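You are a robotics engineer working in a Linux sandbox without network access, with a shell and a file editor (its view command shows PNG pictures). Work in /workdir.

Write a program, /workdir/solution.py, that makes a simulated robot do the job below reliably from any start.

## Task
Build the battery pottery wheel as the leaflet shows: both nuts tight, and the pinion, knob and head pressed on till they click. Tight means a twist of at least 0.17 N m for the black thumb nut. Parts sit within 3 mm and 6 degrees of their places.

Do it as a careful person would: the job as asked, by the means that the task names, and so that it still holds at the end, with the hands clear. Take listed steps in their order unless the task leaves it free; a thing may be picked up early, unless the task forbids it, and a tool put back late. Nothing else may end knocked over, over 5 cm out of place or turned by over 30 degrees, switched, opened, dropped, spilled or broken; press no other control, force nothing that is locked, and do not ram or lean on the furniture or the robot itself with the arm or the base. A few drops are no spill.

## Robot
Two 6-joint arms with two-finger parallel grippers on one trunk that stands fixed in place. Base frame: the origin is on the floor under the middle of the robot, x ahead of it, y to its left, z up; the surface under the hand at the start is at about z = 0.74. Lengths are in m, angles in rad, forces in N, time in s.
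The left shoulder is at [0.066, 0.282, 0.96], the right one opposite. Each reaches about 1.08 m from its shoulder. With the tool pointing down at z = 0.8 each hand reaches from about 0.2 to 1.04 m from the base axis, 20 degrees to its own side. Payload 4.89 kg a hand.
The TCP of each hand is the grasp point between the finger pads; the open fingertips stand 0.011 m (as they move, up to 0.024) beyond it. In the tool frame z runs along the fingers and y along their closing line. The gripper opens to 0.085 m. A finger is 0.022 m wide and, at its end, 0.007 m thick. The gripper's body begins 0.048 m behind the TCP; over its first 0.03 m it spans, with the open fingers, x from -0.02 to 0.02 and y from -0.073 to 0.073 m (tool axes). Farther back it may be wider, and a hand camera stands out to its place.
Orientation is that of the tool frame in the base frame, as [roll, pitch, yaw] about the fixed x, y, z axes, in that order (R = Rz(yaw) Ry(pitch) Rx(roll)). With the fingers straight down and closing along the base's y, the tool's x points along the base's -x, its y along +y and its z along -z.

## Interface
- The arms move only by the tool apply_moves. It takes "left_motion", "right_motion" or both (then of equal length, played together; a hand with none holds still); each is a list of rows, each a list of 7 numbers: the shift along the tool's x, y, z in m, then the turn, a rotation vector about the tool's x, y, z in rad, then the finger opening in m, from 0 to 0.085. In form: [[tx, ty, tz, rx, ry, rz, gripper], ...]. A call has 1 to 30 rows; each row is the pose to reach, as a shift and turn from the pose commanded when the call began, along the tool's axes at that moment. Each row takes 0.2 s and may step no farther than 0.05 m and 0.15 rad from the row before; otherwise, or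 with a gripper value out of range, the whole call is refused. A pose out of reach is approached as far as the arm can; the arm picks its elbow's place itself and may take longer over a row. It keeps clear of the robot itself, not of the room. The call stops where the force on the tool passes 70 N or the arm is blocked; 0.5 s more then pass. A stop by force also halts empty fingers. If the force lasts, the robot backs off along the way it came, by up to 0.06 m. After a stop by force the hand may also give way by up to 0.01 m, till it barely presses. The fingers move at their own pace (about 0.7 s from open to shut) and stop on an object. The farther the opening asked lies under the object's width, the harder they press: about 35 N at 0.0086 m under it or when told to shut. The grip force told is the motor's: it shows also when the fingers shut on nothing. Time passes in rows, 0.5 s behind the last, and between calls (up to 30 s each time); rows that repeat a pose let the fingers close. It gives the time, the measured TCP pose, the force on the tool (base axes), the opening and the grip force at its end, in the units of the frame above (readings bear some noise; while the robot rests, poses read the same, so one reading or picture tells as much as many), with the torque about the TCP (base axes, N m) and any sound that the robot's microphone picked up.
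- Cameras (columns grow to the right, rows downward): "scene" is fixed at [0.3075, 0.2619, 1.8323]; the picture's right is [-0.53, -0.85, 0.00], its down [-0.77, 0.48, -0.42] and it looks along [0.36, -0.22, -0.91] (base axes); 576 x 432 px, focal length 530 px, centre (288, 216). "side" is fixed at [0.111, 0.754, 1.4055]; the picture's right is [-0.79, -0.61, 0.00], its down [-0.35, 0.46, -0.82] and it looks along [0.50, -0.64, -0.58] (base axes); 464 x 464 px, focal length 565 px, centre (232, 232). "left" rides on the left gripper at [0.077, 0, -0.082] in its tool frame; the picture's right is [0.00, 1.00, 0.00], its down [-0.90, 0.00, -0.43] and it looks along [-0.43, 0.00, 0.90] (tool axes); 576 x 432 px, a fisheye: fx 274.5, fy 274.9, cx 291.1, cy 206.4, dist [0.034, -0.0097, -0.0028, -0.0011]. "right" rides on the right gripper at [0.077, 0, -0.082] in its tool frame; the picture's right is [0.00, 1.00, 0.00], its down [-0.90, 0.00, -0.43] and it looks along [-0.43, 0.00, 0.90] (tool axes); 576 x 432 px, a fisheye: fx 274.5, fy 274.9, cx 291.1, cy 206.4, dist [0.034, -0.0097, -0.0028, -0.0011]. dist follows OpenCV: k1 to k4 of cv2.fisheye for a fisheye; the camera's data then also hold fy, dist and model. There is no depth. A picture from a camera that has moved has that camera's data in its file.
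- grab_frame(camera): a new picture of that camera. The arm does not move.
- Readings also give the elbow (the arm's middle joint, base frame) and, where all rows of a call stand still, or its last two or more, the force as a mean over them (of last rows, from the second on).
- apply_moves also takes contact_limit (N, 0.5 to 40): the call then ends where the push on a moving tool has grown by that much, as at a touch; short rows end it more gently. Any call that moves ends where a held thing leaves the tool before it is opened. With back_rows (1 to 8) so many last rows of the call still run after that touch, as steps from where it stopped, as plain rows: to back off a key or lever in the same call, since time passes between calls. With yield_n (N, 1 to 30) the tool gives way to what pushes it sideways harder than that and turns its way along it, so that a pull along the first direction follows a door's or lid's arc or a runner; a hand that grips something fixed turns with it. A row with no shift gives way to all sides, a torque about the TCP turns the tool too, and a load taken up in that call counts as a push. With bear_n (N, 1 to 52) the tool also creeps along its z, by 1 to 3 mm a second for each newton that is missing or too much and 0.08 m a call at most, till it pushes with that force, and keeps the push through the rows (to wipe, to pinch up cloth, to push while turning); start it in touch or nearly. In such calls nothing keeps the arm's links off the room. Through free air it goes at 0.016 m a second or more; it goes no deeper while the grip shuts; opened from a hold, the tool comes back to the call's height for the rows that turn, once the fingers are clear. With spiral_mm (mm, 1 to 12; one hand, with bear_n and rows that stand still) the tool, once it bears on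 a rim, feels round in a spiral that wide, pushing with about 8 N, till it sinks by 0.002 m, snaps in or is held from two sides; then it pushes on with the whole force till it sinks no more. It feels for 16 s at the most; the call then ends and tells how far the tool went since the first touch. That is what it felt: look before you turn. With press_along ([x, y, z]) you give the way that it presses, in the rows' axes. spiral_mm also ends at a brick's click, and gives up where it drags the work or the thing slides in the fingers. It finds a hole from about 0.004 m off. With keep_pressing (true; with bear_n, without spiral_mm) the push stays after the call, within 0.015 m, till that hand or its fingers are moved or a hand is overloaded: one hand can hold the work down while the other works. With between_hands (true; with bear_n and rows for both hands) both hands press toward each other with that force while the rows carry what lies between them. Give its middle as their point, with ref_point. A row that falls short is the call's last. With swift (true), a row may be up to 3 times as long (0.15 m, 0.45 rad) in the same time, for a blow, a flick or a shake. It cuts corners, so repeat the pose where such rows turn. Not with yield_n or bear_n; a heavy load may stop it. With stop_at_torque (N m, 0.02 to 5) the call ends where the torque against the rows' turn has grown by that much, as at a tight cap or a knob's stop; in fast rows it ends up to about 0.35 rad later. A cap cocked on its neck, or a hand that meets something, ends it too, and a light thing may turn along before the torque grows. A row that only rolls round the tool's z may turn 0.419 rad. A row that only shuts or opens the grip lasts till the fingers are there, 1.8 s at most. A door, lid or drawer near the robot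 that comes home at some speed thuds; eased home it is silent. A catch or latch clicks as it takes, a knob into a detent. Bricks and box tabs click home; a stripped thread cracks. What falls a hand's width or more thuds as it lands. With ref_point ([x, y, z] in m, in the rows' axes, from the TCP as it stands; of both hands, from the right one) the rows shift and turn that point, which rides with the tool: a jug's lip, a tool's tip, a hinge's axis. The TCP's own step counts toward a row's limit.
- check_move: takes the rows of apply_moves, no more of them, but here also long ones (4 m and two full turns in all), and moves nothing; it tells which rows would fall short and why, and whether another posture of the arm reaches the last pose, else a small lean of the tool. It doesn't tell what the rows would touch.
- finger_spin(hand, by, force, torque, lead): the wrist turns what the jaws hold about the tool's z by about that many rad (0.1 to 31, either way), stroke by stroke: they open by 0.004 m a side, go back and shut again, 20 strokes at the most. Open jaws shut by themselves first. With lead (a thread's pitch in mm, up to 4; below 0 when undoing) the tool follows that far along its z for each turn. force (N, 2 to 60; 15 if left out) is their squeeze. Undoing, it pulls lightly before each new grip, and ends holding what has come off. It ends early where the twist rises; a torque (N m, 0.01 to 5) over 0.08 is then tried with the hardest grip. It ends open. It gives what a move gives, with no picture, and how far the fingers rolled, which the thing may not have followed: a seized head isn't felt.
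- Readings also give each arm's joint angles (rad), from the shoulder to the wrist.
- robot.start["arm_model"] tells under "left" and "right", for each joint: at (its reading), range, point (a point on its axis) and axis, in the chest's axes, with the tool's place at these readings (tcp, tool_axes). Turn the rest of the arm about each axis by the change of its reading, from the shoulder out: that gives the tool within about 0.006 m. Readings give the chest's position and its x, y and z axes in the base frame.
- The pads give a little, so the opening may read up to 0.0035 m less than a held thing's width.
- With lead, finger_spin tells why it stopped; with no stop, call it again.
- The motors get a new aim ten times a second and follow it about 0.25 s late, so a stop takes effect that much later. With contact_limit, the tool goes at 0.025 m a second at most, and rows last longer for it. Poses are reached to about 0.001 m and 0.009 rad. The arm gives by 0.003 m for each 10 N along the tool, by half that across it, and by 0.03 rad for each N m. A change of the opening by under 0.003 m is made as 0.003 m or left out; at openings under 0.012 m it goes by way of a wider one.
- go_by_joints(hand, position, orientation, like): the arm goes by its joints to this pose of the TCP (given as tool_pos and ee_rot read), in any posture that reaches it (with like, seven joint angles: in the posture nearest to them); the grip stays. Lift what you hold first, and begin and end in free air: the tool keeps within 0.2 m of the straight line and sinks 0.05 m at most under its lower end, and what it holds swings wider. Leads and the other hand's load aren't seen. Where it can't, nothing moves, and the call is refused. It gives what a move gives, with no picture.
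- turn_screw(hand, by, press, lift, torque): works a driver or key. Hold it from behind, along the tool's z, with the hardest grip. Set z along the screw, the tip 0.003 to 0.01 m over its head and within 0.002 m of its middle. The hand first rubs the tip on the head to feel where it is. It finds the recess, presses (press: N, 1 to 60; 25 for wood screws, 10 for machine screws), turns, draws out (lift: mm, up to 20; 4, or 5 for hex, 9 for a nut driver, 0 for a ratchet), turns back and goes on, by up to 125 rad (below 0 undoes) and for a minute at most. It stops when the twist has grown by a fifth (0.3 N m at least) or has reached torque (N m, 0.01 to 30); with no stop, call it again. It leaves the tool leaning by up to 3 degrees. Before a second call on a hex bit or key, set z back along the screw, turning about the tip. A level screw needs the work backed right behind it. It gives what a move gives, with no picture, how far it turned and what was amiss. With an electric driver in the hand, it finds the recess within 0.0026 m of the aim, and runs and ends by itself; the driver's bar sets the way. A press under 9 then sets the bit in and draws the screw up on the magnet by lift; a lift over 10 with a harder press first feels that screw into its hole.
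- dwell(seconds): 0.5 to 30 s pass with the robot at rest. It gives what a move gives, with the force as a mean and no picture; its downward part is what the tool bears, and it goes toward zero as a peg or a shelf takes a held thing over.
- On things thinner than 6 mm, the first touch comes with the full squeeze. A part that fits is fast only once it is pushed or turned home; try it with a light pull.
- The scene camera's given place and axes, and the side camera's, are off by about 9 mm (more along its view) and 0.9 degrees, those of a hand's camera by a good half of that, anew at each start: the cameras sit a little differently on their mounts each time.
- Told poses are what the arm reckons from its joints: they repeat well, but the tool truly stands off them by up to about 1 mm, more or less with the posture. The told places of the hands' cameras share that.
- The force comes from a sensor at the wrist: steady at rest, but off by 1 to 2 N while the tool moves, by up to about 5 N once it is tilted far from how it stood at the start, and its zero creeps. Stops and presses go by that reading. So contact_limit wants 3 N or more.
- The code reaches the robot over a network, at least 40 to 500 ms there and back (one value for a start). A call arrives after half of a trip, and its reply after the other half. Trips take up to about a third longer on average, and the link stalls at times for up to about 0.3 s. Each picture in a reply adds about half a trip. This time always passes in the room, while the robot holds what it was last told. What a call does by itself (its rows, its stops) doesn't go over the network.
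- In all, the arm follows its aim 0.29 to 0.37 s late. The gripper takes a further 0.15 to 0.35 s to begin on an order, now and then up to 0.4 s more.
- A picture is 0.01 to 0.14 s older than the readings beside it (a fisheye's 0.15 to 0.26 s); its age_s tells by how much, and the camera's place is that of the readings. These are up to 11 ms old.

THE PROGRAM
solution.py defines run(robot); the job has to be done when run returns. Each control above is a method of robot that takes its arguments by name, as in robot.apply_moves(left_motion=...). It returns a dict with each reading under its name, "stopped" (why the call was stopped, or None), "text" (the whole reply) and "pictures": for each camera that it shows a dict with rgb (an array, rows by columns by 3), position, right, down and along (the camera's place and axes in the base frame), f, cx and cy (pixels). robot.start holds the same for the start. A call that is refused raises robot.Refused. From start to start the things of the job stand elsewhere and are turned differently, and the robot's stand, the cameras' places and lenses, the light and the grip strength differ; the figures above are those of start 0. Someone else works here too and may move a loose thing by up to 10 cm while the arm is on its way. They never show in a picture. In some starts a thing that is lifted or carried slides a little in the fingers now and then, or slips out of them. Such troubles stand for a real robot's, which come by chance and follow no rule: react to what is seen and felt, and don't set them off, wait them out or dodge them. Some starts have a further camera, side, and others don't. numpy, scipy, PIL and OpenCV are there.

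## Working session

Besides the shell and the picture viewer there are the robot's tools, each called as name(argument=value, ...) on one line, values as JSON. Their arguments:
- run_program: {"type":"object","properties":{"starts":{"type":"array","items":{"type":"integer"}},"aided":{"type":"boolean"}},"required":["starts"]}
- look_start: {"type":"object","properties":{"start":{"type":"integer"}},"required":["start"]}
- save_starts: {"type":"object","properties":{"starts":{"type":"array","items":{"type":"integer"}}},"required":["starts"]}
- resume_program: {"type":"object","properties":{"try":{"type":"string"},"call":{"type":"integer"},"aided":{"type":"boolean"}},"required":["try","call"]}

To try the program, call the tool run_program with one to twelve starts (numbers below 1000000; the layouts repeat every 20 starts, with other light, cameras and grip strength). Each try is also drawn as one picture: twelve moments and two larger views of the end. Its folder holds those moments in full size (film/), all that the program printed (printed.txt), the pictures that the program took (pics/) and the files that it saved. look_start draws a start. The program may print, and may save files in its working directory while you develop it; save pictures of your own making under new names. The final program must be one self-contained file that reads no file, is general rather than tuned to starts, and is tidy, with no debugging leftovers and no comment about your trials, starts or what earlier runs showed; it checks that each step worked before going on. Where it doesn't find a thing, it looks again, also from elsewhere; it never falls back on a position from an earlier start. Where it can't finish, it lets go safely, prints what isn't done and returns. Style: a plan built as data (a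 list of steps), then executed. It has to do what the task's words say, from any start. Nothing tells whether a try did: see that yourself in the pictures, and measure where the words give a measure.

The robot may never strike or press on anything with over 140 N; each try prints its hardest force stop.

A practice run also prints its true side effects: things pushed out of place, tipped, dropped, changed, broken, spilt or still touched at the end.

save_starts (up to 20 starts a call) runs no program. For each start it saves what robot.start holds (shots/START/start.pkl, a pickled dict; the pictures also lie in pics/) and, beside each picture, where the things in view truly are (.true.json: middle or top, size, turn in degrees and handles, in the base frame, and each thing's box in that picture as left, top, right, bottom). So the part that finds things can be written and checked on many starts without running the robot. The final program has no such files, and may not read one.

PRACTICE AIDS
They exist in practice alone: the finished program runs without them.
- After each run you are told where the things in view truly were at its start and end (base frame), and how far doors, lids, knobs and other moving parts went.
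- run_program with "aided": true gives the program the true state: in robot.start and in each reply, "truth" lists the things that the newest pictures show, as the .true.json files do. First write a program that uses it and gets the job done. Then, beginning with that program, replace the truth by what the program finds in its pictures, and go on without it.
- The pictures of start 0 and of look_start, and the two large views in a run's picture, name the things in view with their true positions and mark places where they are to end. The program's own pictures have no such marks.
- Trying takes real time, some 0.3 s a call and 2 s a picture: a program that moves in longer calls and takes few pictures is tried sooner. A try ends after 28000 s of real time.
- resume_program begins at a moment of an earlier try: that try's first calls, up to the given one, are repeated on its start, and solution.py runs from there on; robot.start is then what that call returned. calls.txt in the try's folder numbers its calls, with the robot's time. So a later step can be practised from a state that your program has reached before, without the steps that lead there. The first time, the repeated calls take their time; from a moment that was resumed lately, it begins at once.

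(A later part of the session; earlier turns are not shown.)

```bash
cd /workdir; cat dev/src/10_geometry.py dev/src/20_parts.py
```

```text
"""Builds the battery pottery wheel in the order of its leaflet.

The job is the list PLAN. Every part has a solid model, which is matched to the
pictures of the hand cameras to find the part on the table, in the fingers and
in its place. Models and PLAN are written in mm and degrees, all else in m and rad.
"""
from dataclasses import dataclass
from functools import lru_cache
from itertools import product

import cv2
import numpy as np
from numpy.linalg import inv, norm
from scipy.ndimage import maximum_filter
from scipy.spatial import cKDTree
from scipy.spatial.transform import Rotation

MM = 0.001
DEG = np.pi / 180
TABLE = 0.74


# ---------------------------------------------------------------- poses

def rot(vector):
    return cv2.Rodrigues(np.array(vector, float))[0]


def turn_of(pose):
    return Rotation.from_matrix(pose[:3, :3]).as_rotvec()


def frame(position=(0, 0, 0), axes=np.eye(3)):
    pose = np.eye(4)
    pose[:3, :3], pose[:3, 3] = axes, position
    return pose


def upright(x, y, z, yaw=0.0):
    return frame((x, y, z), rot([0, 0, yaw]))


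def nudge(step):
    return frame(step[:3], rot(step[3:]))


def raised(pose, height):
    return frame((0, 0, height)) @ pose


def backed(tool, distance):
    return tool @ frame((0, 0, -distance))


def carry(pose, points):
    return np.asarray(points) @ pose[:3, :3].T + pose[:3, 3]


def yaw_of(pose):
    return np.arctan2(pose[1, 0], pose[0, 0])


def lean_of(pose):
    return np.arccos(np.clip(pose[2, 2], -1, 1))


def standing(pose):
    """Whether a pose is upright on the table."""
    return lean_of(pose) < 1e-3 and abs(pose[2, 3] - TABLE) < 1e-4


def apart(a, b):
    """Distance between two poses in the plane of the table."""
    return norm(a[:2, 3] - b[:2, 3])


def wrap(angle, period=2 * np.pi):
    return (angle + period / 2) % period - period / 2


def unit(vectors):
    return vectors / np.maximum(norm(vectors, axis=-1, keepdims=True), 1e-12)


def line(a, b, step):
    return np.linspace(a, b, int(norm(np.subtract(b, a)) / step) + 2)


def lattice(low, high, step):
    """A grid of points that fills a box, as an array with the coordinates last."""
    return np.stack(np.meshgrid(*[np.arange(a, b + 1e-9, step) for a, b in zip(low, high)], indexing='ij'), -1)


# ---------------------------------------------------------------- solids

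class Lathe:
    """A solid of revolution about a vertical axis, given by its (radius, height) profile."""

    def __init__(self, colour, profile, at=(0, 0)):
        self.colour = colour
        self.profile = np.array(profile, float) * MM
        self.at = np.array([*at, 0.0]) * MM

    def hit(self, eye, rays, up):
        """Distance along each ray to the surface, and how far the surface faces up there."""
        (x, y, z), (dx, dy, dz) = eye - self.at, rays.T
        best, level = np.full(len(rays), np.inf), np.zeros(len(rays))
        for (r0, z0), (r1, z1) in zip(self.profile, self.profile[1:]):
            if z0 == z1:
                t = (z0 - z) / dz
                r = np.hypot(x + t * dx, y + t * dy)
                found = [(t, (r - r0) * (r - r1) <= 0)]
            else:
                slope = (r1 - r0) / (z1 - z0)
                r = r0 + slope * (z - z0)
                a = dx * dx + dy * dy - (slope * dz) ** 2
                b = x * dx + y * dy - r * slope * dz
                square = b * b - a * (x * x + y * y - r * r)
                root = np.sqrt(np.maximum(square, 0))
                found = [(t, (square > 0) & ((z + t * dz - z0) * (z + t * dz - z1) <= 0))
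                         for t in ((root - b) / a, (-root - b) / a)]
            for t, inside in found:
                nearer = np.flatnonzero(inside & (t > 0) & (t < best))
                if len(nearer):
                    best[nearer] = t[nearer]
                    outward = unit((x, y) + t[nearer, None] * rays[nearer, :2]) @ up[:2]
                    level[nearer] = ((z1 - z0) * outward + (r0 - r1) * up[2]) / np.hypot(r1 - r0, z1 - z0)
        return best, level

    def curves(self, eye, step):
        """The edges and the silhouette as they are seen from the eye."""
        x, y, z = eye - self.at
        for r, height in np.unique(self.profile, axis=0):
            if r > 0:
                a = np.linspace(0, 2 * np.pi, max(12, int(2 * np.pi * r / step)) + 1)
                yield self.at + np.c_[r * np.cos(a), r * np.sin(a), np.full_like(a, height)]
        for (r0, z0), (r1, z1) in zip(self.profile, self.profile[1:]):
            if z1 > z0:
                cosine = (r0 + (r1 - r0) * (z - z0) / (z1 - z0)) / (np.hypot(x, y) + 1e-9)
                for side in (-1, 1) if abs(cosine) < 1 else ():
                    a = np.arctan2(y, x) + side * np.arccos(cosine)
                    ends = [[(r + 2e-5) * np.cos(a), (r + 2e-5) * np.sin(a), h] for r, h in ((r0, z0), (r1, z1))]
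                    yield self.at + line(*ends, step)


class Gear(Lathe):
    """A toothed disc with one tooth on its x axis. The teeth are taken as flat, at half its thickness."""
    THICKNESS, LEVEL, FOOT, TIP = 8.0, 4.4, 2.55, 0.75       # the last two are half widths of a tooth

    def __init__(self, colour, teeth, root, tip):
        super().__init__(colour, [(0, 0), (root, 0), (root, self.THICKNESS), (0, self.THICKNESS)])
        tooth = np.array([root - 1j * self.FOOT, tip - 1j * self.TIP, tip + 1j * self.TIP, root + 1j * self.FOOT]) * MM
        rim = np.outer(np.exp(2j * np.pi * np.arange(teeth + 1) / teeth), tooth).ravel()[:-3]
        self.rim = np.c_[rim.real, rim.imag, np.full(len(rim), self.LEVEL * MM)]
        self.pitch, self.flank = 2 * np.pi / teeth, (np.angle(tooth[2:]), abs(tooth[2:]))

    def hit(self, eye, rays, up):
        best, level = super().hit(eye, rays, up)
        t = (self.LEVEL * MM - eye[2]) / rays[:, 2]
        x, y = eye[:2, None] + t * rays[:, :2].T
        on_tooth = np.hypot(x, y) < np.interp(abs(wrap(np.arctan2(y, x), self.pitch)), *self.flank)
        nearer = (t > 0) & (t < best) & on_tooth
        best[nearer], level[nearer] = t[nearer], 0.5
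        return best, level

    def curves(self, eye, step):
        yield from super().curves(eye, step)
        yield np.concatenate([line(a, b, 1.5 * step)[:-1] for a, b in zip(self.rim, self.rim[1:])] + [self.rim[-1:]])


class Prism:
    """A prism on a convex, counter-clockwise outline, with its top drawn in by `inset` (one figure, or x and y)."""

    def __init__(self, colour, corners, bottom, top, inset=0):
        self.colour = colour
        corners, ones = np.array(corners, float), np.ones(len(corners))
        outward = unit(np.roll(corners, -1, 0) - corners) @ [[0, -1], [1, 0]]
        previous = np.roll(outward, 1, 0)
        mitre = (outward + previous) / (1 + (outward * previous).sum(1, keepdims=True))
        self.rims = np.c_[corners, bottom * ones] * MM, np.c_[corners - mitre * inset, top * ones] * MM
        walls = unit(np.c_[outward * (top - bottom), (outward ** 2 * inset).sum(1)])
        self.normals = np.r_[walls, [[0, 0, -1], [0, 0, 1]]]
        self.offsets = np.r_[(walls * self.rims[0]).sum(1), -bottom * MM, top * MM]

    def hit(self, eye, rays, up):
        rate = self.normals @ rays.T + 1e-15
        t = (self.offsets - self.normals @ eye)[:, None] / rate
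        enter, leave = np.where(rate < 0, t, 0), np.where(rate > 0, t, np.inf).min(0)
        face, enter = enter.argmax(0), enter.max(0)
        return np.where(enter < leave, enter, np.inf), (self.normals @ up)[face]

    def curves(self, eye, step):
        for rim in self.rims:
            yield from (line(a, b, step) for a, b in zip(rim, np.roll(rim, -1, 0)))
        yield from (line(a, b, step) for a, b in zip(*self.rims))

    def distance(self, points):
        """How far the points lie outside; less than zero inside."""
        return (self.normals @ points.T - self.offsets[:, None]).max(0)


def rod(colour, steps, bottom=0, bore=0, at=(0, 0)):
    """A stack of cylinders, each given as (radius, top)."""
    profile = [(bore, bottom)]
    for radius, top in steps:
        profile += [(radius, profile[-1][1]), (radius, top)]
    profile.append((bore, profile[-1][1]))
    return Lathe(colour, profile + profile[:1] * (bore > 0), at)


def box(colour, x, y, length, width, bottom, top, inset=0):
    corners = [(x + i * length / 2, y + j * width / 2) for i, j in ((-1, -1), (1, -1), (1, 1), (-1, 1))]
    return Prism(colour, corners, bottom, top, inset)


def pocket(colour, x, y, length, width, bottom, top, wall=2.1):
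    return [side for s in (-1, 1) for side in (
        box(colour, x + s * (length + wall) / 2, y, wall, width + 2 * wall, bottom, top),
        box(colour, x, y + s * (width + wall) / 2, length + 2 * wall, wall, bottom, top))]


def cast(scene, eye, rays):
    """Follows rays into a list of (solids, pose).

    Gives for each the distance, the number of the solid met (-1 for none) and how far it faces up there.
    """
    depth, which, level = np.full(len(rays), np.inf), np.full(len(rays), -1), np.ones(len(rays))
    number = 0
    for solids, pose in scene:
        local_eye, local_rays = carry(inv(pose), eye), rays @ pose[:3, :3] + 1e-12
        for solid in solids:
            t, flat = solid.hit(local_eye, local_rays, pose[2, :3])
            nearer = t < depth
            depth[nearer], which[nearer], level[nearer] = t[nearer], number, flat[nearer]
            number += 1
    return depth, which, np.maximum(level, 0)


def surface(solids, step):
    """Points on the edges and all over the outside of the solids."""
    edges = outline(solids, np.array([0, 0, 2.0]), step)[0]
    low, high, points = edges.min(0), edges.max(0), [edges]
    points += [gear.rim * (1, 1, z / Gear.LEVEL)
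               for gear in solids if isinstance(gear, Gear) for z in (0, Gear.THICKNESS)]
    for direction in np.r_[np.eye(3), -np.eye(3)]:
        eye = (low + high) / 2 + 5 * direction
        rays = unit(lattice(low, np.where(direction, low, high), step).reshape(-1, 3) - eye)
        depth = cast([(solids, np.eye(4))], eye, rays)[0]
        points.append(eye + (rays * depth[:, None])[np.isfinite(depth)])
    return np.concatenate(points)


def outline(solids, eye, step):
    """Points on the edges of the solids, and the edges' directions there."""
    curves = [curve for solid in solids for curve in solid.curves(eye, step)]
    return (np.concatenate([(c[1:] + c[:-1]) / 2 for c in curves]),
            np.concatenate([unit(np.diff(c, axis=0)) for c in curves]))


# ---------------------------------------------------------------- the parts and the plan

# How each material looks on a level face, on a wall and in glare, where the table looks like WOOD.
WOOD = np.array([176, 130, 89])
COLOURS = {
    'black': ((88, 80, 72), (38, 30, 24), (110, 102, 95)),
    'grey': ((109, 107, 104), (66, 62, 58), (135, 132, 128)),
    'white': ((252, 246, 238), (170, 148, 122), (290, 285, 275)),
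    'steel': ((183, 165, 150), (80, 73, 68), (240, 235, 230)),
    'tin': ((192, 176, 160), (113, 81, 53), (270, 262, 255)),
    'brass': ((220, 168, 64), (105, 60, 8), (265, 265, 205)),
    'red': ((240, 84, 72), (135, 35, 25), (290, 125, 110)),
    'orange': ((250, 130, 72), (165, 66, 24), (265, 180, 130)),
    'yellow': ((238, 196, 60), (155, 105, 15), (280, 245, 115)),
    'green': ((181, 231, 191), (99, 120, 88), (215, 265, 225)),
    'teal': ((74, 177, 172), (42, 100, 88), (115, 220, 212)),
    'blue': ((83, 112, 182), (42, 55, 86), (115, 148, 220)),
    'purple': ((160, 126, 178), (125, 94, 138), (195, 160, 212)),
    'hole': ((25, 35, 25),) * 3,
    'print': ((250, 244, 235), (225, 215, 200), (250, 244, 235)),
}


@dataclass(frozen=True)
class Handle:
    """A place by which the jaws can hold a part."""
    width: float
    height: float           # of its middle
    x: float = 0
    jaws: tuple = None      # allowed directions of the closing line; None is any, and x lies along it


@dataclass(eq=False)
class Part:
    name: str
    solids: list
    handles: list = ()      # the part is put in by the first of them
    tips: float = 0         # height of the fingertips over the part's foot in that grip
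    period: float = 0       # turn after which the part looks the same; 0 if it is round
    reversible: bool = False        # looks the same when it is upside down
    rights: float = 0       # greatest tilt from which it surely falls back on its foot
    rests: tuple = (90,)    # tilts at which it stays lying

    def __post_init__(self):
        above = np.array([0.0, 0.0, 2.0])
        edges = outline(self.solids, above, MM)[0]
        self.low, self.high = edges.min(0), edges.max(0)
        self.middle, self.height = (self.low + self.high) / 2, self.high[2]
        self.radius = norm(edges[:, :2], axis=1).max()
        self.cloud = surface(self.solids, max(4 * MM, self.radius / 16))
        self.colour = self.solids[0].colour
        self.bounds = [box(self.colour, *self.middle[:2] / MM, *(self.high - self.low)[:2] / MM, 0, self.height / MM)]
        body = outline([solid for solid in self.solids if solid.colour == self.colour], above, MM)[0]
        self.core = (body.min(0) + body.max(0)) / 2     # middle of what has the main colour

    @property
    def keyed(self):
        """Whether the part fits only when it is turned the right way."""
        return self.period > 90

    def overturned(self, pose):
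        return pose @ frame((0, 0, self.height), rot([np.pi, 0, 0]))


def socket(radius):
    """The mouth of a hole in the underside of a part."""
    return rod('hole', [(radius, 0)], -0.05)


SPINDLE, IDLER_PIN, MOTOR_RING, CONTROL_POCKET = (-35, 0), (1.8, 17.2), (27.5, 24.05), (62, -30)
BATTERY_POCKET, PEG, STUDS = (10, -36.2), (36.3, 34.1), ((80, 45), (-80, -45))

CHASSIS = Part('chassis', [
    box('grey', 0, 0, 190, 120, 0, 9.8), box('grey', 0, 0, 184, 114, 9.8, 13), box('grey', 0, 0, 184, 114, 13, 15, 2.3),
    *pocket('grey', *BATTERY_POCKET, 50.5, 28.5, 15, 23), box('red', 28.1, -36.2, 12.5, 25.5, 15, 15.2),
    *pocket('grey', *CONTROL_POCKET, 32.5, 26.3, 15, 21.7), rod('grey', [(16.2, 23)], 15, 13.6, MOTOR_RING),
    rod('grey', [(9, 34.3)], 15, at=SPINDLE), rod('steel', [(3.9, 65.5)], 34.3, at=SPINDLE),
    rod('steel', [(3, 57)], 15, at=IDLER_PIN),
    *[rod('grey', [(5.9, 62)], 15, at=at) for at in STUDS], *[rod('steel', [(3, 72)], 62, at=at) for at in STUDS],
], period=360)
PILLAR = Part('pillar', [rod('grey', [(5.9, 62)])], [Handle(11.8, 50)], tips=40)
CONTROL = Part('speed control', [box('blue', 0, 0, 30, 24, 0, 21.3), rod('steel', [(4.1, 50.5), (2.5, 59.5)], 21.3)],
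               [Handle(24, 14, jaws=(90,)), Handle(30, 14, jaws=(0,)), Handle(8.2, 38)], tips=9, period=180, rights=30)
BATTERY = Part('battery pack', [box('white', -6, 0, 36, 26, 0, 18), box('red', 18, 0, 12, 26, 0, 18)],
               [Handle(26, 12, jaws=(90,)), Handle(48, 12, jaws=(0,))], tips=10, period=360, reversible=True, rights=35)
MOTOR = Part('motor', [rod('tin', [(12.7, 26.3)]), rod('steel', [(2.1, 36)], 26.3)],
             [Handle(25.6, 17), Handle(25.6, 4), Handle(25.6, 23), Handle(4.2, 33)], tips=12, rights=30)
PINION = Part('pinion', [Gear('red', 10, 6.5, 11.7), rod('red', [(7.35, 16.1)], 8), socket(2.2)],
              [Handle(14.7, 13), Handle(23, 4)], tips=9.5, period=36, rights=40, rests=(115, 180))
BEARING = Part('thrust bearing', [rod('brass', [(12, 9)], bore=4.7)], [Handle(24, 5.5)],
               tips=2, reversible=True, rights=50)
SLEEVE = Part('spacer sleeve', [rod('black', [(7.3, 28)], bore=3.5)],
              [Handle(14.6, 18), Handle(14.6, 3), Handle(14.6, 25)], tips=15, reversible=True, rights=15)
IDLER = Part('idler gear', [Gear('yellow', 16, 13.4, 18.2), rod('yellow', [(8.1, 16.3)], 8, 3.4), socket(3.4)],
             [Handle(16, 13), Handle(36, 4)], tips=9.5, period=22.5, rights=55, rests=(90, 180))
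SPINDLE_GEAR = Part('spindle gear',
                    [Gear('white', 24, 21.4, 25.9), rod('white', [(8, 37.8), (4.9, 47)], 8), socket(4.2)],
                    [Handle(16, 26), Handle(51.5, 4)], tips=22, period=15, rights=50, rests=(118,))
COVER = Part('cover', [
    box('green', 0, 0, 190, 120, 0, 53.7), rod('green', [(16.8, 70)], 53.7, 8.8, SPINDLE),
    rod('green', [(4.6, 68)], 53.7, at=PEG), rod('hole', [(5.55, 53.8)], 53.7, at=CONTROL_POCKET),
    *[rod('hole', [(3.7, 53.8)], 53.7, at=at) for at in STUDS],
], [Handle(34.6, 65, SPINDLE[0], (0, 15, -15, 30, -30, 45, -45))], tips=56, period=360, rights=20)
KNOB = Part('speed knob', [rod('white', [(13, 15)]), socket(2.6)], [Handle(26, 8)], tips=3, rights=40, rests=(90, 180))
NUTS = [Part('thumb nut', [rod('black', [(12.5, 13)], bore=3.3)], [Handle(25, 7)],
             tips=3, reversible=True, rights=45, rests=(90, 180)) for _ in STUDS]
PAN = Part('slip pan', [
    Lathe('purple', [(18.6, 0), (43, 0), (50, 27), (46.8, 27), (40.6, 3),
                     (21.7, 3), (21.7, 13), (18.6, 13), (18.6, 0)]),
], [Handle(43.4, 11), Handle(32, 8, 30.5), Handle(6, 21, 46.5)], tips=5, rights=70, rests=(180,))
HEAD = Part('wheel head', [rod('orange', [(8, 13), (27.8, 21)]), socket(5)], [Handle(55.6, 17), Handle(16, 6)],
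            tips=11.5, rights=10, rests=(33, 90, 180))
POST = Part('guide post', [rod('teal', [(9.3, 46), (5, 62)]), socket(4.9)],
            [Handle(18.6, 32), Handle(18.6, 8), Handle(10, 56)], tips=30, rights=10)
GUIDE_ARM = Part('guide arm', [
    rod('teal', [(10.5, 14)], bore=5.5),
    Prism('teal', [(8.5, -6.35), (45.2, -6.35), (55.7, -2), (55.7, 2), (45.2, 6.35), (8.5, 6.35)], 0, 11.7),
], [Handle(21, 7, 0, (90,)), Handle(12.7, 7, 28, (90,)), Handle(66, 7, 22.6, (0,))],
    tips=3, period=360, rights=30, rests=(90, 177))
LEAFLET = Part('leaflet', [box('print', 0, 0, 272, 410, 0, 260, inset=(135, 0))], period=360)


GAP = 8 * MM                # between a held part and what it is about to meet
LEANS = (0, 8 * DEG, 16 * DEG)      # a tool that leans outward reaches farther


@dataclass(eq=False)
class Step:
    part: Part
    onto: Part              # the part that receives it
    at: tuple               # its place on the chassis
    height: float           # of its foot once it is home
    entry: float            # height at which its foot first meets something
    finish: str = 'set'     # 'set', 'click' or 'tighten'
    yaw: float = 0
    meshes: Part = None
    snug: float = 0         # by which it is slid toward the head once it is home

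    @property
    def seat(self):
        return upright(self.at[0] * MM, self.at[1] * MM, self.height * MM, self.yaw * DEG)

    @property
    def rise(self):
        """Height over the seat from which the part is lowered."""
        return (self.entry - self.height) * MM + GAP

    @property
    def leans(self):
        return (0,) if self.finish == 'tighten' else LEANS

    @property
    def slack(self):
        """Height over the seat below which the part has entered as far as it goes without its finish."""
        return {'set': 2.8, 'click': 4.3, 'tighten': 9}[self.finish] * MM


TOWARD_HEAD = np.degrees(np.arctan2(SPINDLE[1] - PEG[1], SPINDLE[0] - PEG[0]))

PLAN = [
    Step(CONTROL, CHASSIS, CONTROL_POCKET, 16, 22),
    Step(BATTERY, CHASSIS, BATTERY_POCKET, 16, 23),
    Step(MOTOR, CHASSIS, MOTOR_RING, 16, 23),
    Step(PINION, MOTOR, MOTOR_RING, 44, 52, 'click'),
    Step(BEARING, CHASSIS, SPINDLE, 35, 66),
    Step(SLEEVE, CHASSIS, IDLER_PIN, 16, 59),
    Step(IDLER, CHASSIS, IDLER_PIN, 44, 59, meshes=PINION),
    Step(SPINDLE_GEAR, CHASSIS, SPINDLE, 44, 66, meshes=IDLER),
    Step(COVER, CHASSIS, (0, 0), 10.7, 91),
    Step(KNOB, CONTROL, CONTROL_POCKET, 68, 76, 'click'),
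    Step(NUTS[0], CHASSIS, STUDS[0], 64.5, 72, 'tighten'),
    Step(NUTS[1], CHASSIS, STUDS[1], 64.5, 72, 'tighten'),
    Step(PAN, COVER, SPINDLE, 64.5, 91),
    Step(HEAD, SPINDLE_GEAR, SPINDLE, 82.5, 91, 'click'),
    Step(POST, COVER, PEG, 64.5, 79, snug=1.5),     # so that the peg keeps the arm's weight from tipping it
    Step(GUIDE_ARM, POST, PEG, 110.5, 127, yaw=TOWARD_HEAD, snug=0.6),
]
STEP_OF = {step.part: step for step in PLAN}
```

```bash
cd /workdir; cat dev/src/50_hand.py dev/src/60_planning.py
```

```text
# ---------------------------------------------------------------- the hands

WIDE_OPEN = 0.085
LONGEST_SPAN = 0.812        # from the shoulder to the first wrist joint
WRIST_RANGE = 2.95
JOINT_RADIUS = 0.07
CAMERA_AND_WRIST = [box('black', 72, 0, 76, 70, -135, -70), box('black', 0, 0, 130, 130, -310, -160)]


class Trouble(Exception):
    """Something went wrong with a step, which can be tried again."""


class Lost(Trouble):
    """A thing is not where it was taken to be."""

    def __init__(self, part, pose):
        super().__init__(f'the {part.name} is not where it should be')
        self.part, self.pose = part, pose


class Hopeless(Exception):
    """The job cannot be finished."""


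@dataclass
class Load:
    part: Part
    held: np.ndarray        # the part's pose in the tool frame
    width: float            # of the jaws on it
    place: np.ndarray       # a pose of the tool at which it can be put on the table
    skewed: bool = False


def tool_axes(heading, lean=0.0):
    """Fingers down, the camera looking toward `heading` and the fingertips leaning that way."""
    return rot([0, 0, heading]) @ rot([0, -lean, 0]) @ np.diag([-1.0, 1.0, -1.0])


def plumb(tool):
    return frame(tool[:3, 3], tool_axes(np.arctan2(-tool[0, 1], tool[1, 1])))


def clearance(boxes, pose, points):
    """Least distance from the points to boxes that stand at a pose."""
    local = carry(inv(pose), points)
    local = local[(abs(local[:, :2]) < 0.2).all(1)]
    return min(solid.distance(local).min() for solid in boxes) if len(local) else 1


def over_table(boxes, pose):
    """Height of the boxes' lowest corner over the table."""
    return carry(pose, np.concatenate([rim for solid in boxes for rim in solid.rims]))[:, 2].min() - TABLE


class Hand:
    """One arm with its gripper and camera. `pose` is the commanded pose of the TCP."""

    def __init__(self, robot, name):
        self.robot, self.name = robot, name
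        self.side = 1 if name == 'left' else -1
        self.shoulder = np.array([0.06, 0.42 * self.side, 0.96])
        self.rest = frame((0.38, 0.56 * self.side, 1.0), tool_axes(0))
        self.mount = np.eye(4)      # from the camera's told pose to its true one
        self.height_error = 0.0     # of the told poses, against the table
        self.gain = np.ones(3)      # of the camera, in its last picture
        self.brackets = []          # the camera's told pose in the tool frame, from each picture
        self.heard = ''             # all sounds since this was last cleared
        self.load = None
        self.read(robot.start)
        self.pose = self.measured
        self.opening = min(self.width, WIDE_OPEN)

    def read(self, reply):
        self.reply = reply
        self.width, self.force = reply[f'{self.name}_gripper_width'], np.array(reply[f'{self.name}_force'])
        self.heard += str(reply.get('heard', ''))

    @property
    def measured(self):
        axes = Rotation.from_euler('xyz', self.reply[f'{self.name}_ee_rot']).as_matrix()
        return raised(frame(self.reply[f'{self.name}_tool_pos'], axes), -self.height_error)

    def look(self):
        picture = self.robot.grab_frame(camera=self.name)['pictures'][self.name]
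        told = raised(told_pose(picture), -self.height_error)
        self.brackets.append(inv(self.measured) @ told)
        bracket = np.mean(self.brackets, axis=0)
        u, _, vt = np.linalg.svd(bracket[:3, :3])
        self.pose = told @ inv(frame(bracket[:3, 3], u @ vt))
        view = View(picture, told, self.mount, self.pose, min(self.width, WIDE_OPEN), self.gain)
        self.gain = view.gain
        return view

    def outward(self, point):
        return np.arctan2(point[1] - self.shoulder[1], point[0] - self.shoulder[0])

    def posture(self, pose):
        """At a pose: the wrist's joints from the hand to the forearm, the arm's bearing and its last joint's turn."""
        last = backed(pose, 0.242)[:3, 3]
        bearing = self.outward(last) + self.side * np.arcsin(min(1, 0.134 / norm((last - self.shoulder)[:2])))
        across = np.array([-np.sin(bearing), np.cos(bearing), 0])
        link = unit(np.cross(pose[:3, 2], across))
        middle = last - 0.1 * link
        joints = np.array([last, middle, middle - across * ((last - self.shoulder) @ across)])
        return joints, bearing, np.arctan2(link @ pose[:3, 1], -link @ pose[:3, 0])

    def span(self, pose):
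        return norm(self.posture(pose)[0][-1] - self.shoulder)

    def reaches(self, pose):
        spare_twist = WRIST_RANGE - abs(self.posture(pose)[2]) - 0.6 * (1 + pose[2, 2])     # leaning takes some
        return self.span(pose) < LONGEST_SPAN - 2 * MM and spare_twist > 0 and pose[1, 3] * self.side > -0.3

    def nearest_reached(self, pose):
        """The pose, drawn toward the shoulder as far as is needed to reach it."""
        inward = frame((*unit(self.shoulder[:2] - pose[:2, 3]) * 3 * MM, 0))
        while self.span(pose) > LONGEST_SPAN:
            pose = inward @ pose
        return pose

    def room(self, pose, opening, points):
        """Least distance from the points to the hand at a pose, or from its wrist to the table."""
        joints = self.posture(pose)[0]
        nearest = min(norm(points[::3] - joint, axis=1).min(initial=joint[2] - TABLE) for joint in joints)
        return min(clearance(gripper(opening) + CAMERA_AND_WRIST, pose, points), nearest - JOINT_RADIUS)

    def free_room(self, pose, points):
        """The same for the hand as it is now, and for what it holds."""
        beside_load = clearance(self.load.part.bounds, pose @ self.load.held, points) if self.load else 1
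        return min(self.room(pose, max(self.opening, self.width), points), beside_load)

    def between(self, start, end, step=0.047):
        """Poses in rows' distance along the straight way from one pose to another, within the wrist's range."""
        (_, bearing0, twist0), (_, bearing1, twist1) = self.posture(start), self.posture(end)
        shift, swing = end[:3, 3] - start[:3, 3], bearing1 - twist1 - bearing0 + twist0
        swing += wrap(yaw_of(plumb(end)) - yaw_of(plumb(start)) - swing)
        rest = turn_of(inv(upright(0, 0, 0, swing) @ start) @ end)
        count = int(max(norm(shift) / step, (abs(swing) + norm(rest)) / 0.14)) + 1
        return [frame(start[:3, 3] + t * shift, rot([0, 0, t * swing]) @ start[:3, :3] @ rot(t * rest))
                for t in np.arange(1, count + 1) / count]

    def play(self, poses, **options):
        """Goes through the poses; returns why the motion was stopped, or None."""
        for first in range(0, len(poses), 22):
            start, batch = self.pose, poses[first:first + 22]
            rows = [[*map(float, (*step[:3, 3], *turn_of(step), self.opening))]
                    for step in inv(start) @ np.array(batch)]
            self.read(self.robot.apply_moves(**{f'{self.name}_motion': rows}, **options))
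            error = inv(batch[-1]) @ self.measured
            short = norm(error[:3, 3]) > 6 * MM or norm(turn_of(error)) > 0.05
            self.pose = self.measured if short or self.reply['stopped'] or 'bear_n' in options else batch[-1]
            self.check_hold()
            if self.reply['stopped'] or short and 'bear_n' not in options:
                return self.reply['stopped'] or 'the arm fell short'
        return None

    def move(self, *poses, step=0.047, **options):
        """Goes straight from pose to pose, with a halt at each corner."""
        rows, start = [], self.pose
        for pose in poses:
            rows += rows[-1:] + self.between(start, pose, step)
            start = pose
        return self.play(rows, **options)

    def go(self, *poses, **options):
        """Like move, through free air."""
        stopped = self.move(*poses, **options)
        if stopped:
            raise Trouble(f'the {self.name} hand did not get where it was sent: {stopped}')

    def bear(self, poses, force, **options):
        """Goes through the poses while it presses straight down."""
        return self.play(poses, bear_n=force, press_along=[*map(float, -self.pose[2, :3])], **options)

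    def withdraw(self, pose):
        """Goes to a pose after pressing; the first move only takes the push off."""
        self.move(self.nearest_reached(pose))
        self.pose = self.measured
        self.go(self.nearest_reached(pose))

    def check_hold(self):
        if not self.load:
            return
        part, change = self.load.part, abs(self.width - self.load.width)
        if self.width < min(self.load.width - 3 * MM, 3 * MM):
            pose, self.load = self.pose @ self.load.held, None
            raise Lost(part, pose)
        if change > 2.5 * MM:
            self.load.width, self.load.skewed = self.width, True
            raise Trouble(f'the {part.name} has turned in the fingers')

    def set_opening(self, opening):
        self.opening = float(np.clip(opening, 0, WIDE_OPEN))
        self.play([self.pose])


# ---------------------------------------------------------------- choosing grips

FINGER_ROOM = 12 * MM       # by which the jaws stand wider than a part that they go round
HOVER = 20 * MM             # of the fingertips over a part that is looked at
STEEP = np.cos(63 * DEG)    # the tool never points less steeply down than this


@dataclass
class Way:
    """How a hand moves a part: the poses of the tool where it grips and where it lets go."""
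    cost: float = np.inf
    hand: Hand = None
    width: float = 0
    pick: np.ndarray = None
    place: np.ndarray = None
    play: float = FINGER_ROOM       # of the jaws round the part as it is picked


def cheapest(ways):
    return min(ways, key=lambda way: way.cost, default=Way())


def clear_of(part, pose, tool, width):
    """The tool drawn back from a grip until its fingertips are well over the part."""
    tips = backed(tool, -tip_reach(width))
    return backed(tool, (carry(pose, part.cloud)[:, 2].max() + HOVER - tips[2, 3]) / -tool[2, 2])


def grip_cost(hand, tool, width, rise, points, play=FINGER_ROOM):
    """How awkward a grip is; infinite where the hand would hit something or cannot rise from it.

    With the least play, fingers that might graze a neighbour are allowed, at a high cost.
    """
    if not (hand.reaches(tool) and hand.reaches(raised(tool, rise))):
        return np.inf
    room = hand.room(tool, width + play, points)
    if room < (play - 8 * MM) / 2.6 or over_table(gripper(width) + CAMERA_AND_WRIST, tool) < MM:
        return np.inf
    tight = 0.02 / min(room, 0.02) if room > MM else 60 - 40 * room / MM
    span, twist = hand.span(tool), abs(hand.posture(tool)[2])
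    return tight + 0.25 * twist + 2 * (twist > 2.6) + span + 60 * max(0, span - 0.78)


def grips(part, pose, lean):
    """The tool poses that hold an upright part by its first handle; the second half is the first turned round."""
    handle = part.handles[0]
    jaws = np.arange(0, 180, 15) if handle.jaws is None else np.array(handle.jaws)
    tips = carry(pose, np.array([handle.x, 0, part.tips + 11 * np.sin(lean)]) * MM)
    return [backed(frame(tips, tool_axes(yaw_of(pose) + turn * DEG, lean)), tip_reach(handle.width * MM))
            for turn in np.r_[jaws - 90, jaws + 90]]


def upright_way(hand, part, source, target, rise, lean, points):
    """The best way for a hand to move an upright part by its first handle and to rise again from the target."""
    width, picks, places = part.handles[0].width * MM, grips(part, source, lean), grips(part, target, lean)
    costs = np.add.outer([grip_cost(hand, pick, width, part.height - part.tips * MM + HOVER, points) for pick in picks],
                         [grip_cost(hand, place, width, rise, points) for place in places])
    if part.keyed:
        same = np.eye(len(picks), dtype=bool)
        costs[~(same | np.roll(same, len(picks) // 2, 0) & (part.period == 180))] = np.inf
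    i, j = np.unravel_index(costs.argmin(), costs.shape)
    return Way(costs[i, j] + 20 * lean, hand, width, picks[i], places[j])


def approaches(part, up):
    """(rank, width, point, tool axes) in the part's frame: across each handle and, last, from end to end."""
    for rank, handle in enumerate(part.handles):
        turns = (np.arctan2(up[1], up[0]) / DEG + np.arange(0, 360, 15) if handle.jaws is None
                 else np.add.outer(handle.jaws, (-90, 90)).ravel())
        for turn, lean in product(turns, range(-180, 180, 10)):
            axes = tool_axes(turn * DEG, lean * DEG)
            along = axes[:, 1] if handle.jaws is None else np.array([1, 0, 0])
            for x in {handle.x, -handle.x if handle.jaws is None else handle.x}:
                yield rank, handle.width * MM, (x * along + (0, 0, handle.height)) * MM, axes
    for turn, lean in product((0, np.pi), range(-180, 180, 15)):
        yield 3, part.height, part.middle, rot([np.pi / 2, 0, 0]) @ tool_axes(turn, lean * DEG)


def holds(part, pose):
    """(cost, width, tool pose in the part's frame) of the grips from above on a part that lies in any way."""
    up = pose[2, :3]
    for rank, width, point, axes in approaches(part, up):
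        askew, steepness = abs(up @ axes[:, 1]), -up @ axes[:, 2]
        if askew > 0.6 or steepness < STEEP:
            continue
        for depth, offset in product((8, 4, 1), (0, 4, -4, 8, -8)):
            hold = backed(frame(point + axes @ (offset, 0, depth) * MM, axes), tip_reach(width))
            if (over_table(gripper(width) + CAMERA_AND_WRIST, pose @ hold) > MM
                    and clearance(gripper(width + 3 * MM), hold, part.cloud) > MM
                    and clearance(gripper(width + FINGER_ROOM), hold, part.cloud) > 1.5 * MM):
                yield 2 * rank + 6 / depth + abs(offset) / 4 + 8 * askew + 4 * (1 - steepness), width, hold


def stance(part, hold, width, lying):
    """(cost, pose at the origin of the table) in which a held part is put down as nearly upright as the hold allows.

    What cannot be stood up in one go is laid down so that it stays; if need be, just as it is `lying`.
    """
    tilts = [(4 * tilt / part.rights, tilt) for tilt in np.linspace(0, part.rights, 5)]
    tilts += [(20 + rest / 6, rest) for rest in part.rests]
    options = [(cost, frame(axes=rot(hold[:3, 1] * sign * tilt * DEG)))
               for cost, tilt in tilts for sign in (1, -1) if abs(hold[2, 1]) < 0.5]
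    options.append((55, frame(axes=lying[:3, :3])))
    for cost, pose in options:
        steepness = -pose[2, :3] @ hold[:3, 2]
        if steepness > STEEP:
            pose[2, 3] = TABLE - carry(pose, part.cloud)[:, 2].min()
            if over_table(gripper(width) + CAMERA_AND_WRIST, pose @ hold) > 1.5 * MM:
                return cost + 4 * (1 - steepness), pose
    return np.inf, None


@lru_cache(20)
def righting_holds(part, up):
    """Some (width, hold) by which a part that lies with this direction up can be brought nearer to upright."""
    pose = frame(axes=rot(unit(np.cross(up, (1e-9, 0, 1))) * np.arccos(up[2])))
    pose[2, 3] = TABLE - carry(pose, part.cloud)[:, 2].min()
    found = {}
    for _, width, hold in holds(part, pose):
        stand = stance(part, hold, width, pose)[1]
        if stand is not None and lean_of(stand) < lean_of(pose) - 0.1:
            found.setdefault((width, *hold[:3, :3].round(2).ravel()), (width, hold))
    return list(found.values())


def way_to_table(hands, part, source, usable, spots, points, suits):
    """A way to put a part, by one of the usable holds, on the first spot that has room and where its pose `suits`."""
    near, lying = points[norm(points - source[:3, 3], axis=1) < 0.45], settled(part, source)
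    choices, failed = [], set()
    for cost, width, hold in usable:
        extra, stand = stance(part, hold, width, lying)
        for hand in hands if stand is not None else ():
            for play in FINGER_ROOM / np.array([1, 2, 3]):
                awkward = grip_cost(hand, source @ hold, width, 0.04, near, play)
                if awkward < np.inf:
                    way = Way(0, hand, width, source @ hold, play=play)
                    choices.append((cost + extra + awkward + 0.06 / play, way, hold, stand))
                if awkward < 8:
                    break
    for _, way, hold, stand in sorted(choices, key=lambda choice: choice[0]):
        kind = way.hand, *(stand @ hold)[2, :3].round(1)
        for x, y in spots if kind not in failed else ():
            targets = [upright(x, y, 0, yaw * DEG) @ stand for yaw in range(0, 360, 20)]
            places = [(grip_cost(way.hand, target @ hold, way.width, 0.04, points), target) for target in targets
                      if way.hand.reaches(target @ hold) and clearance(part.bounds, target, points) > 10 * MM]
            for way.cost, target in sorted(places, key=lambda place: place[0])[:3]:
                if way.cost < np.inf and suits(target):
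                    way.place = target @ hold
                    return way
        failed.add(kind)
    return Way()
```

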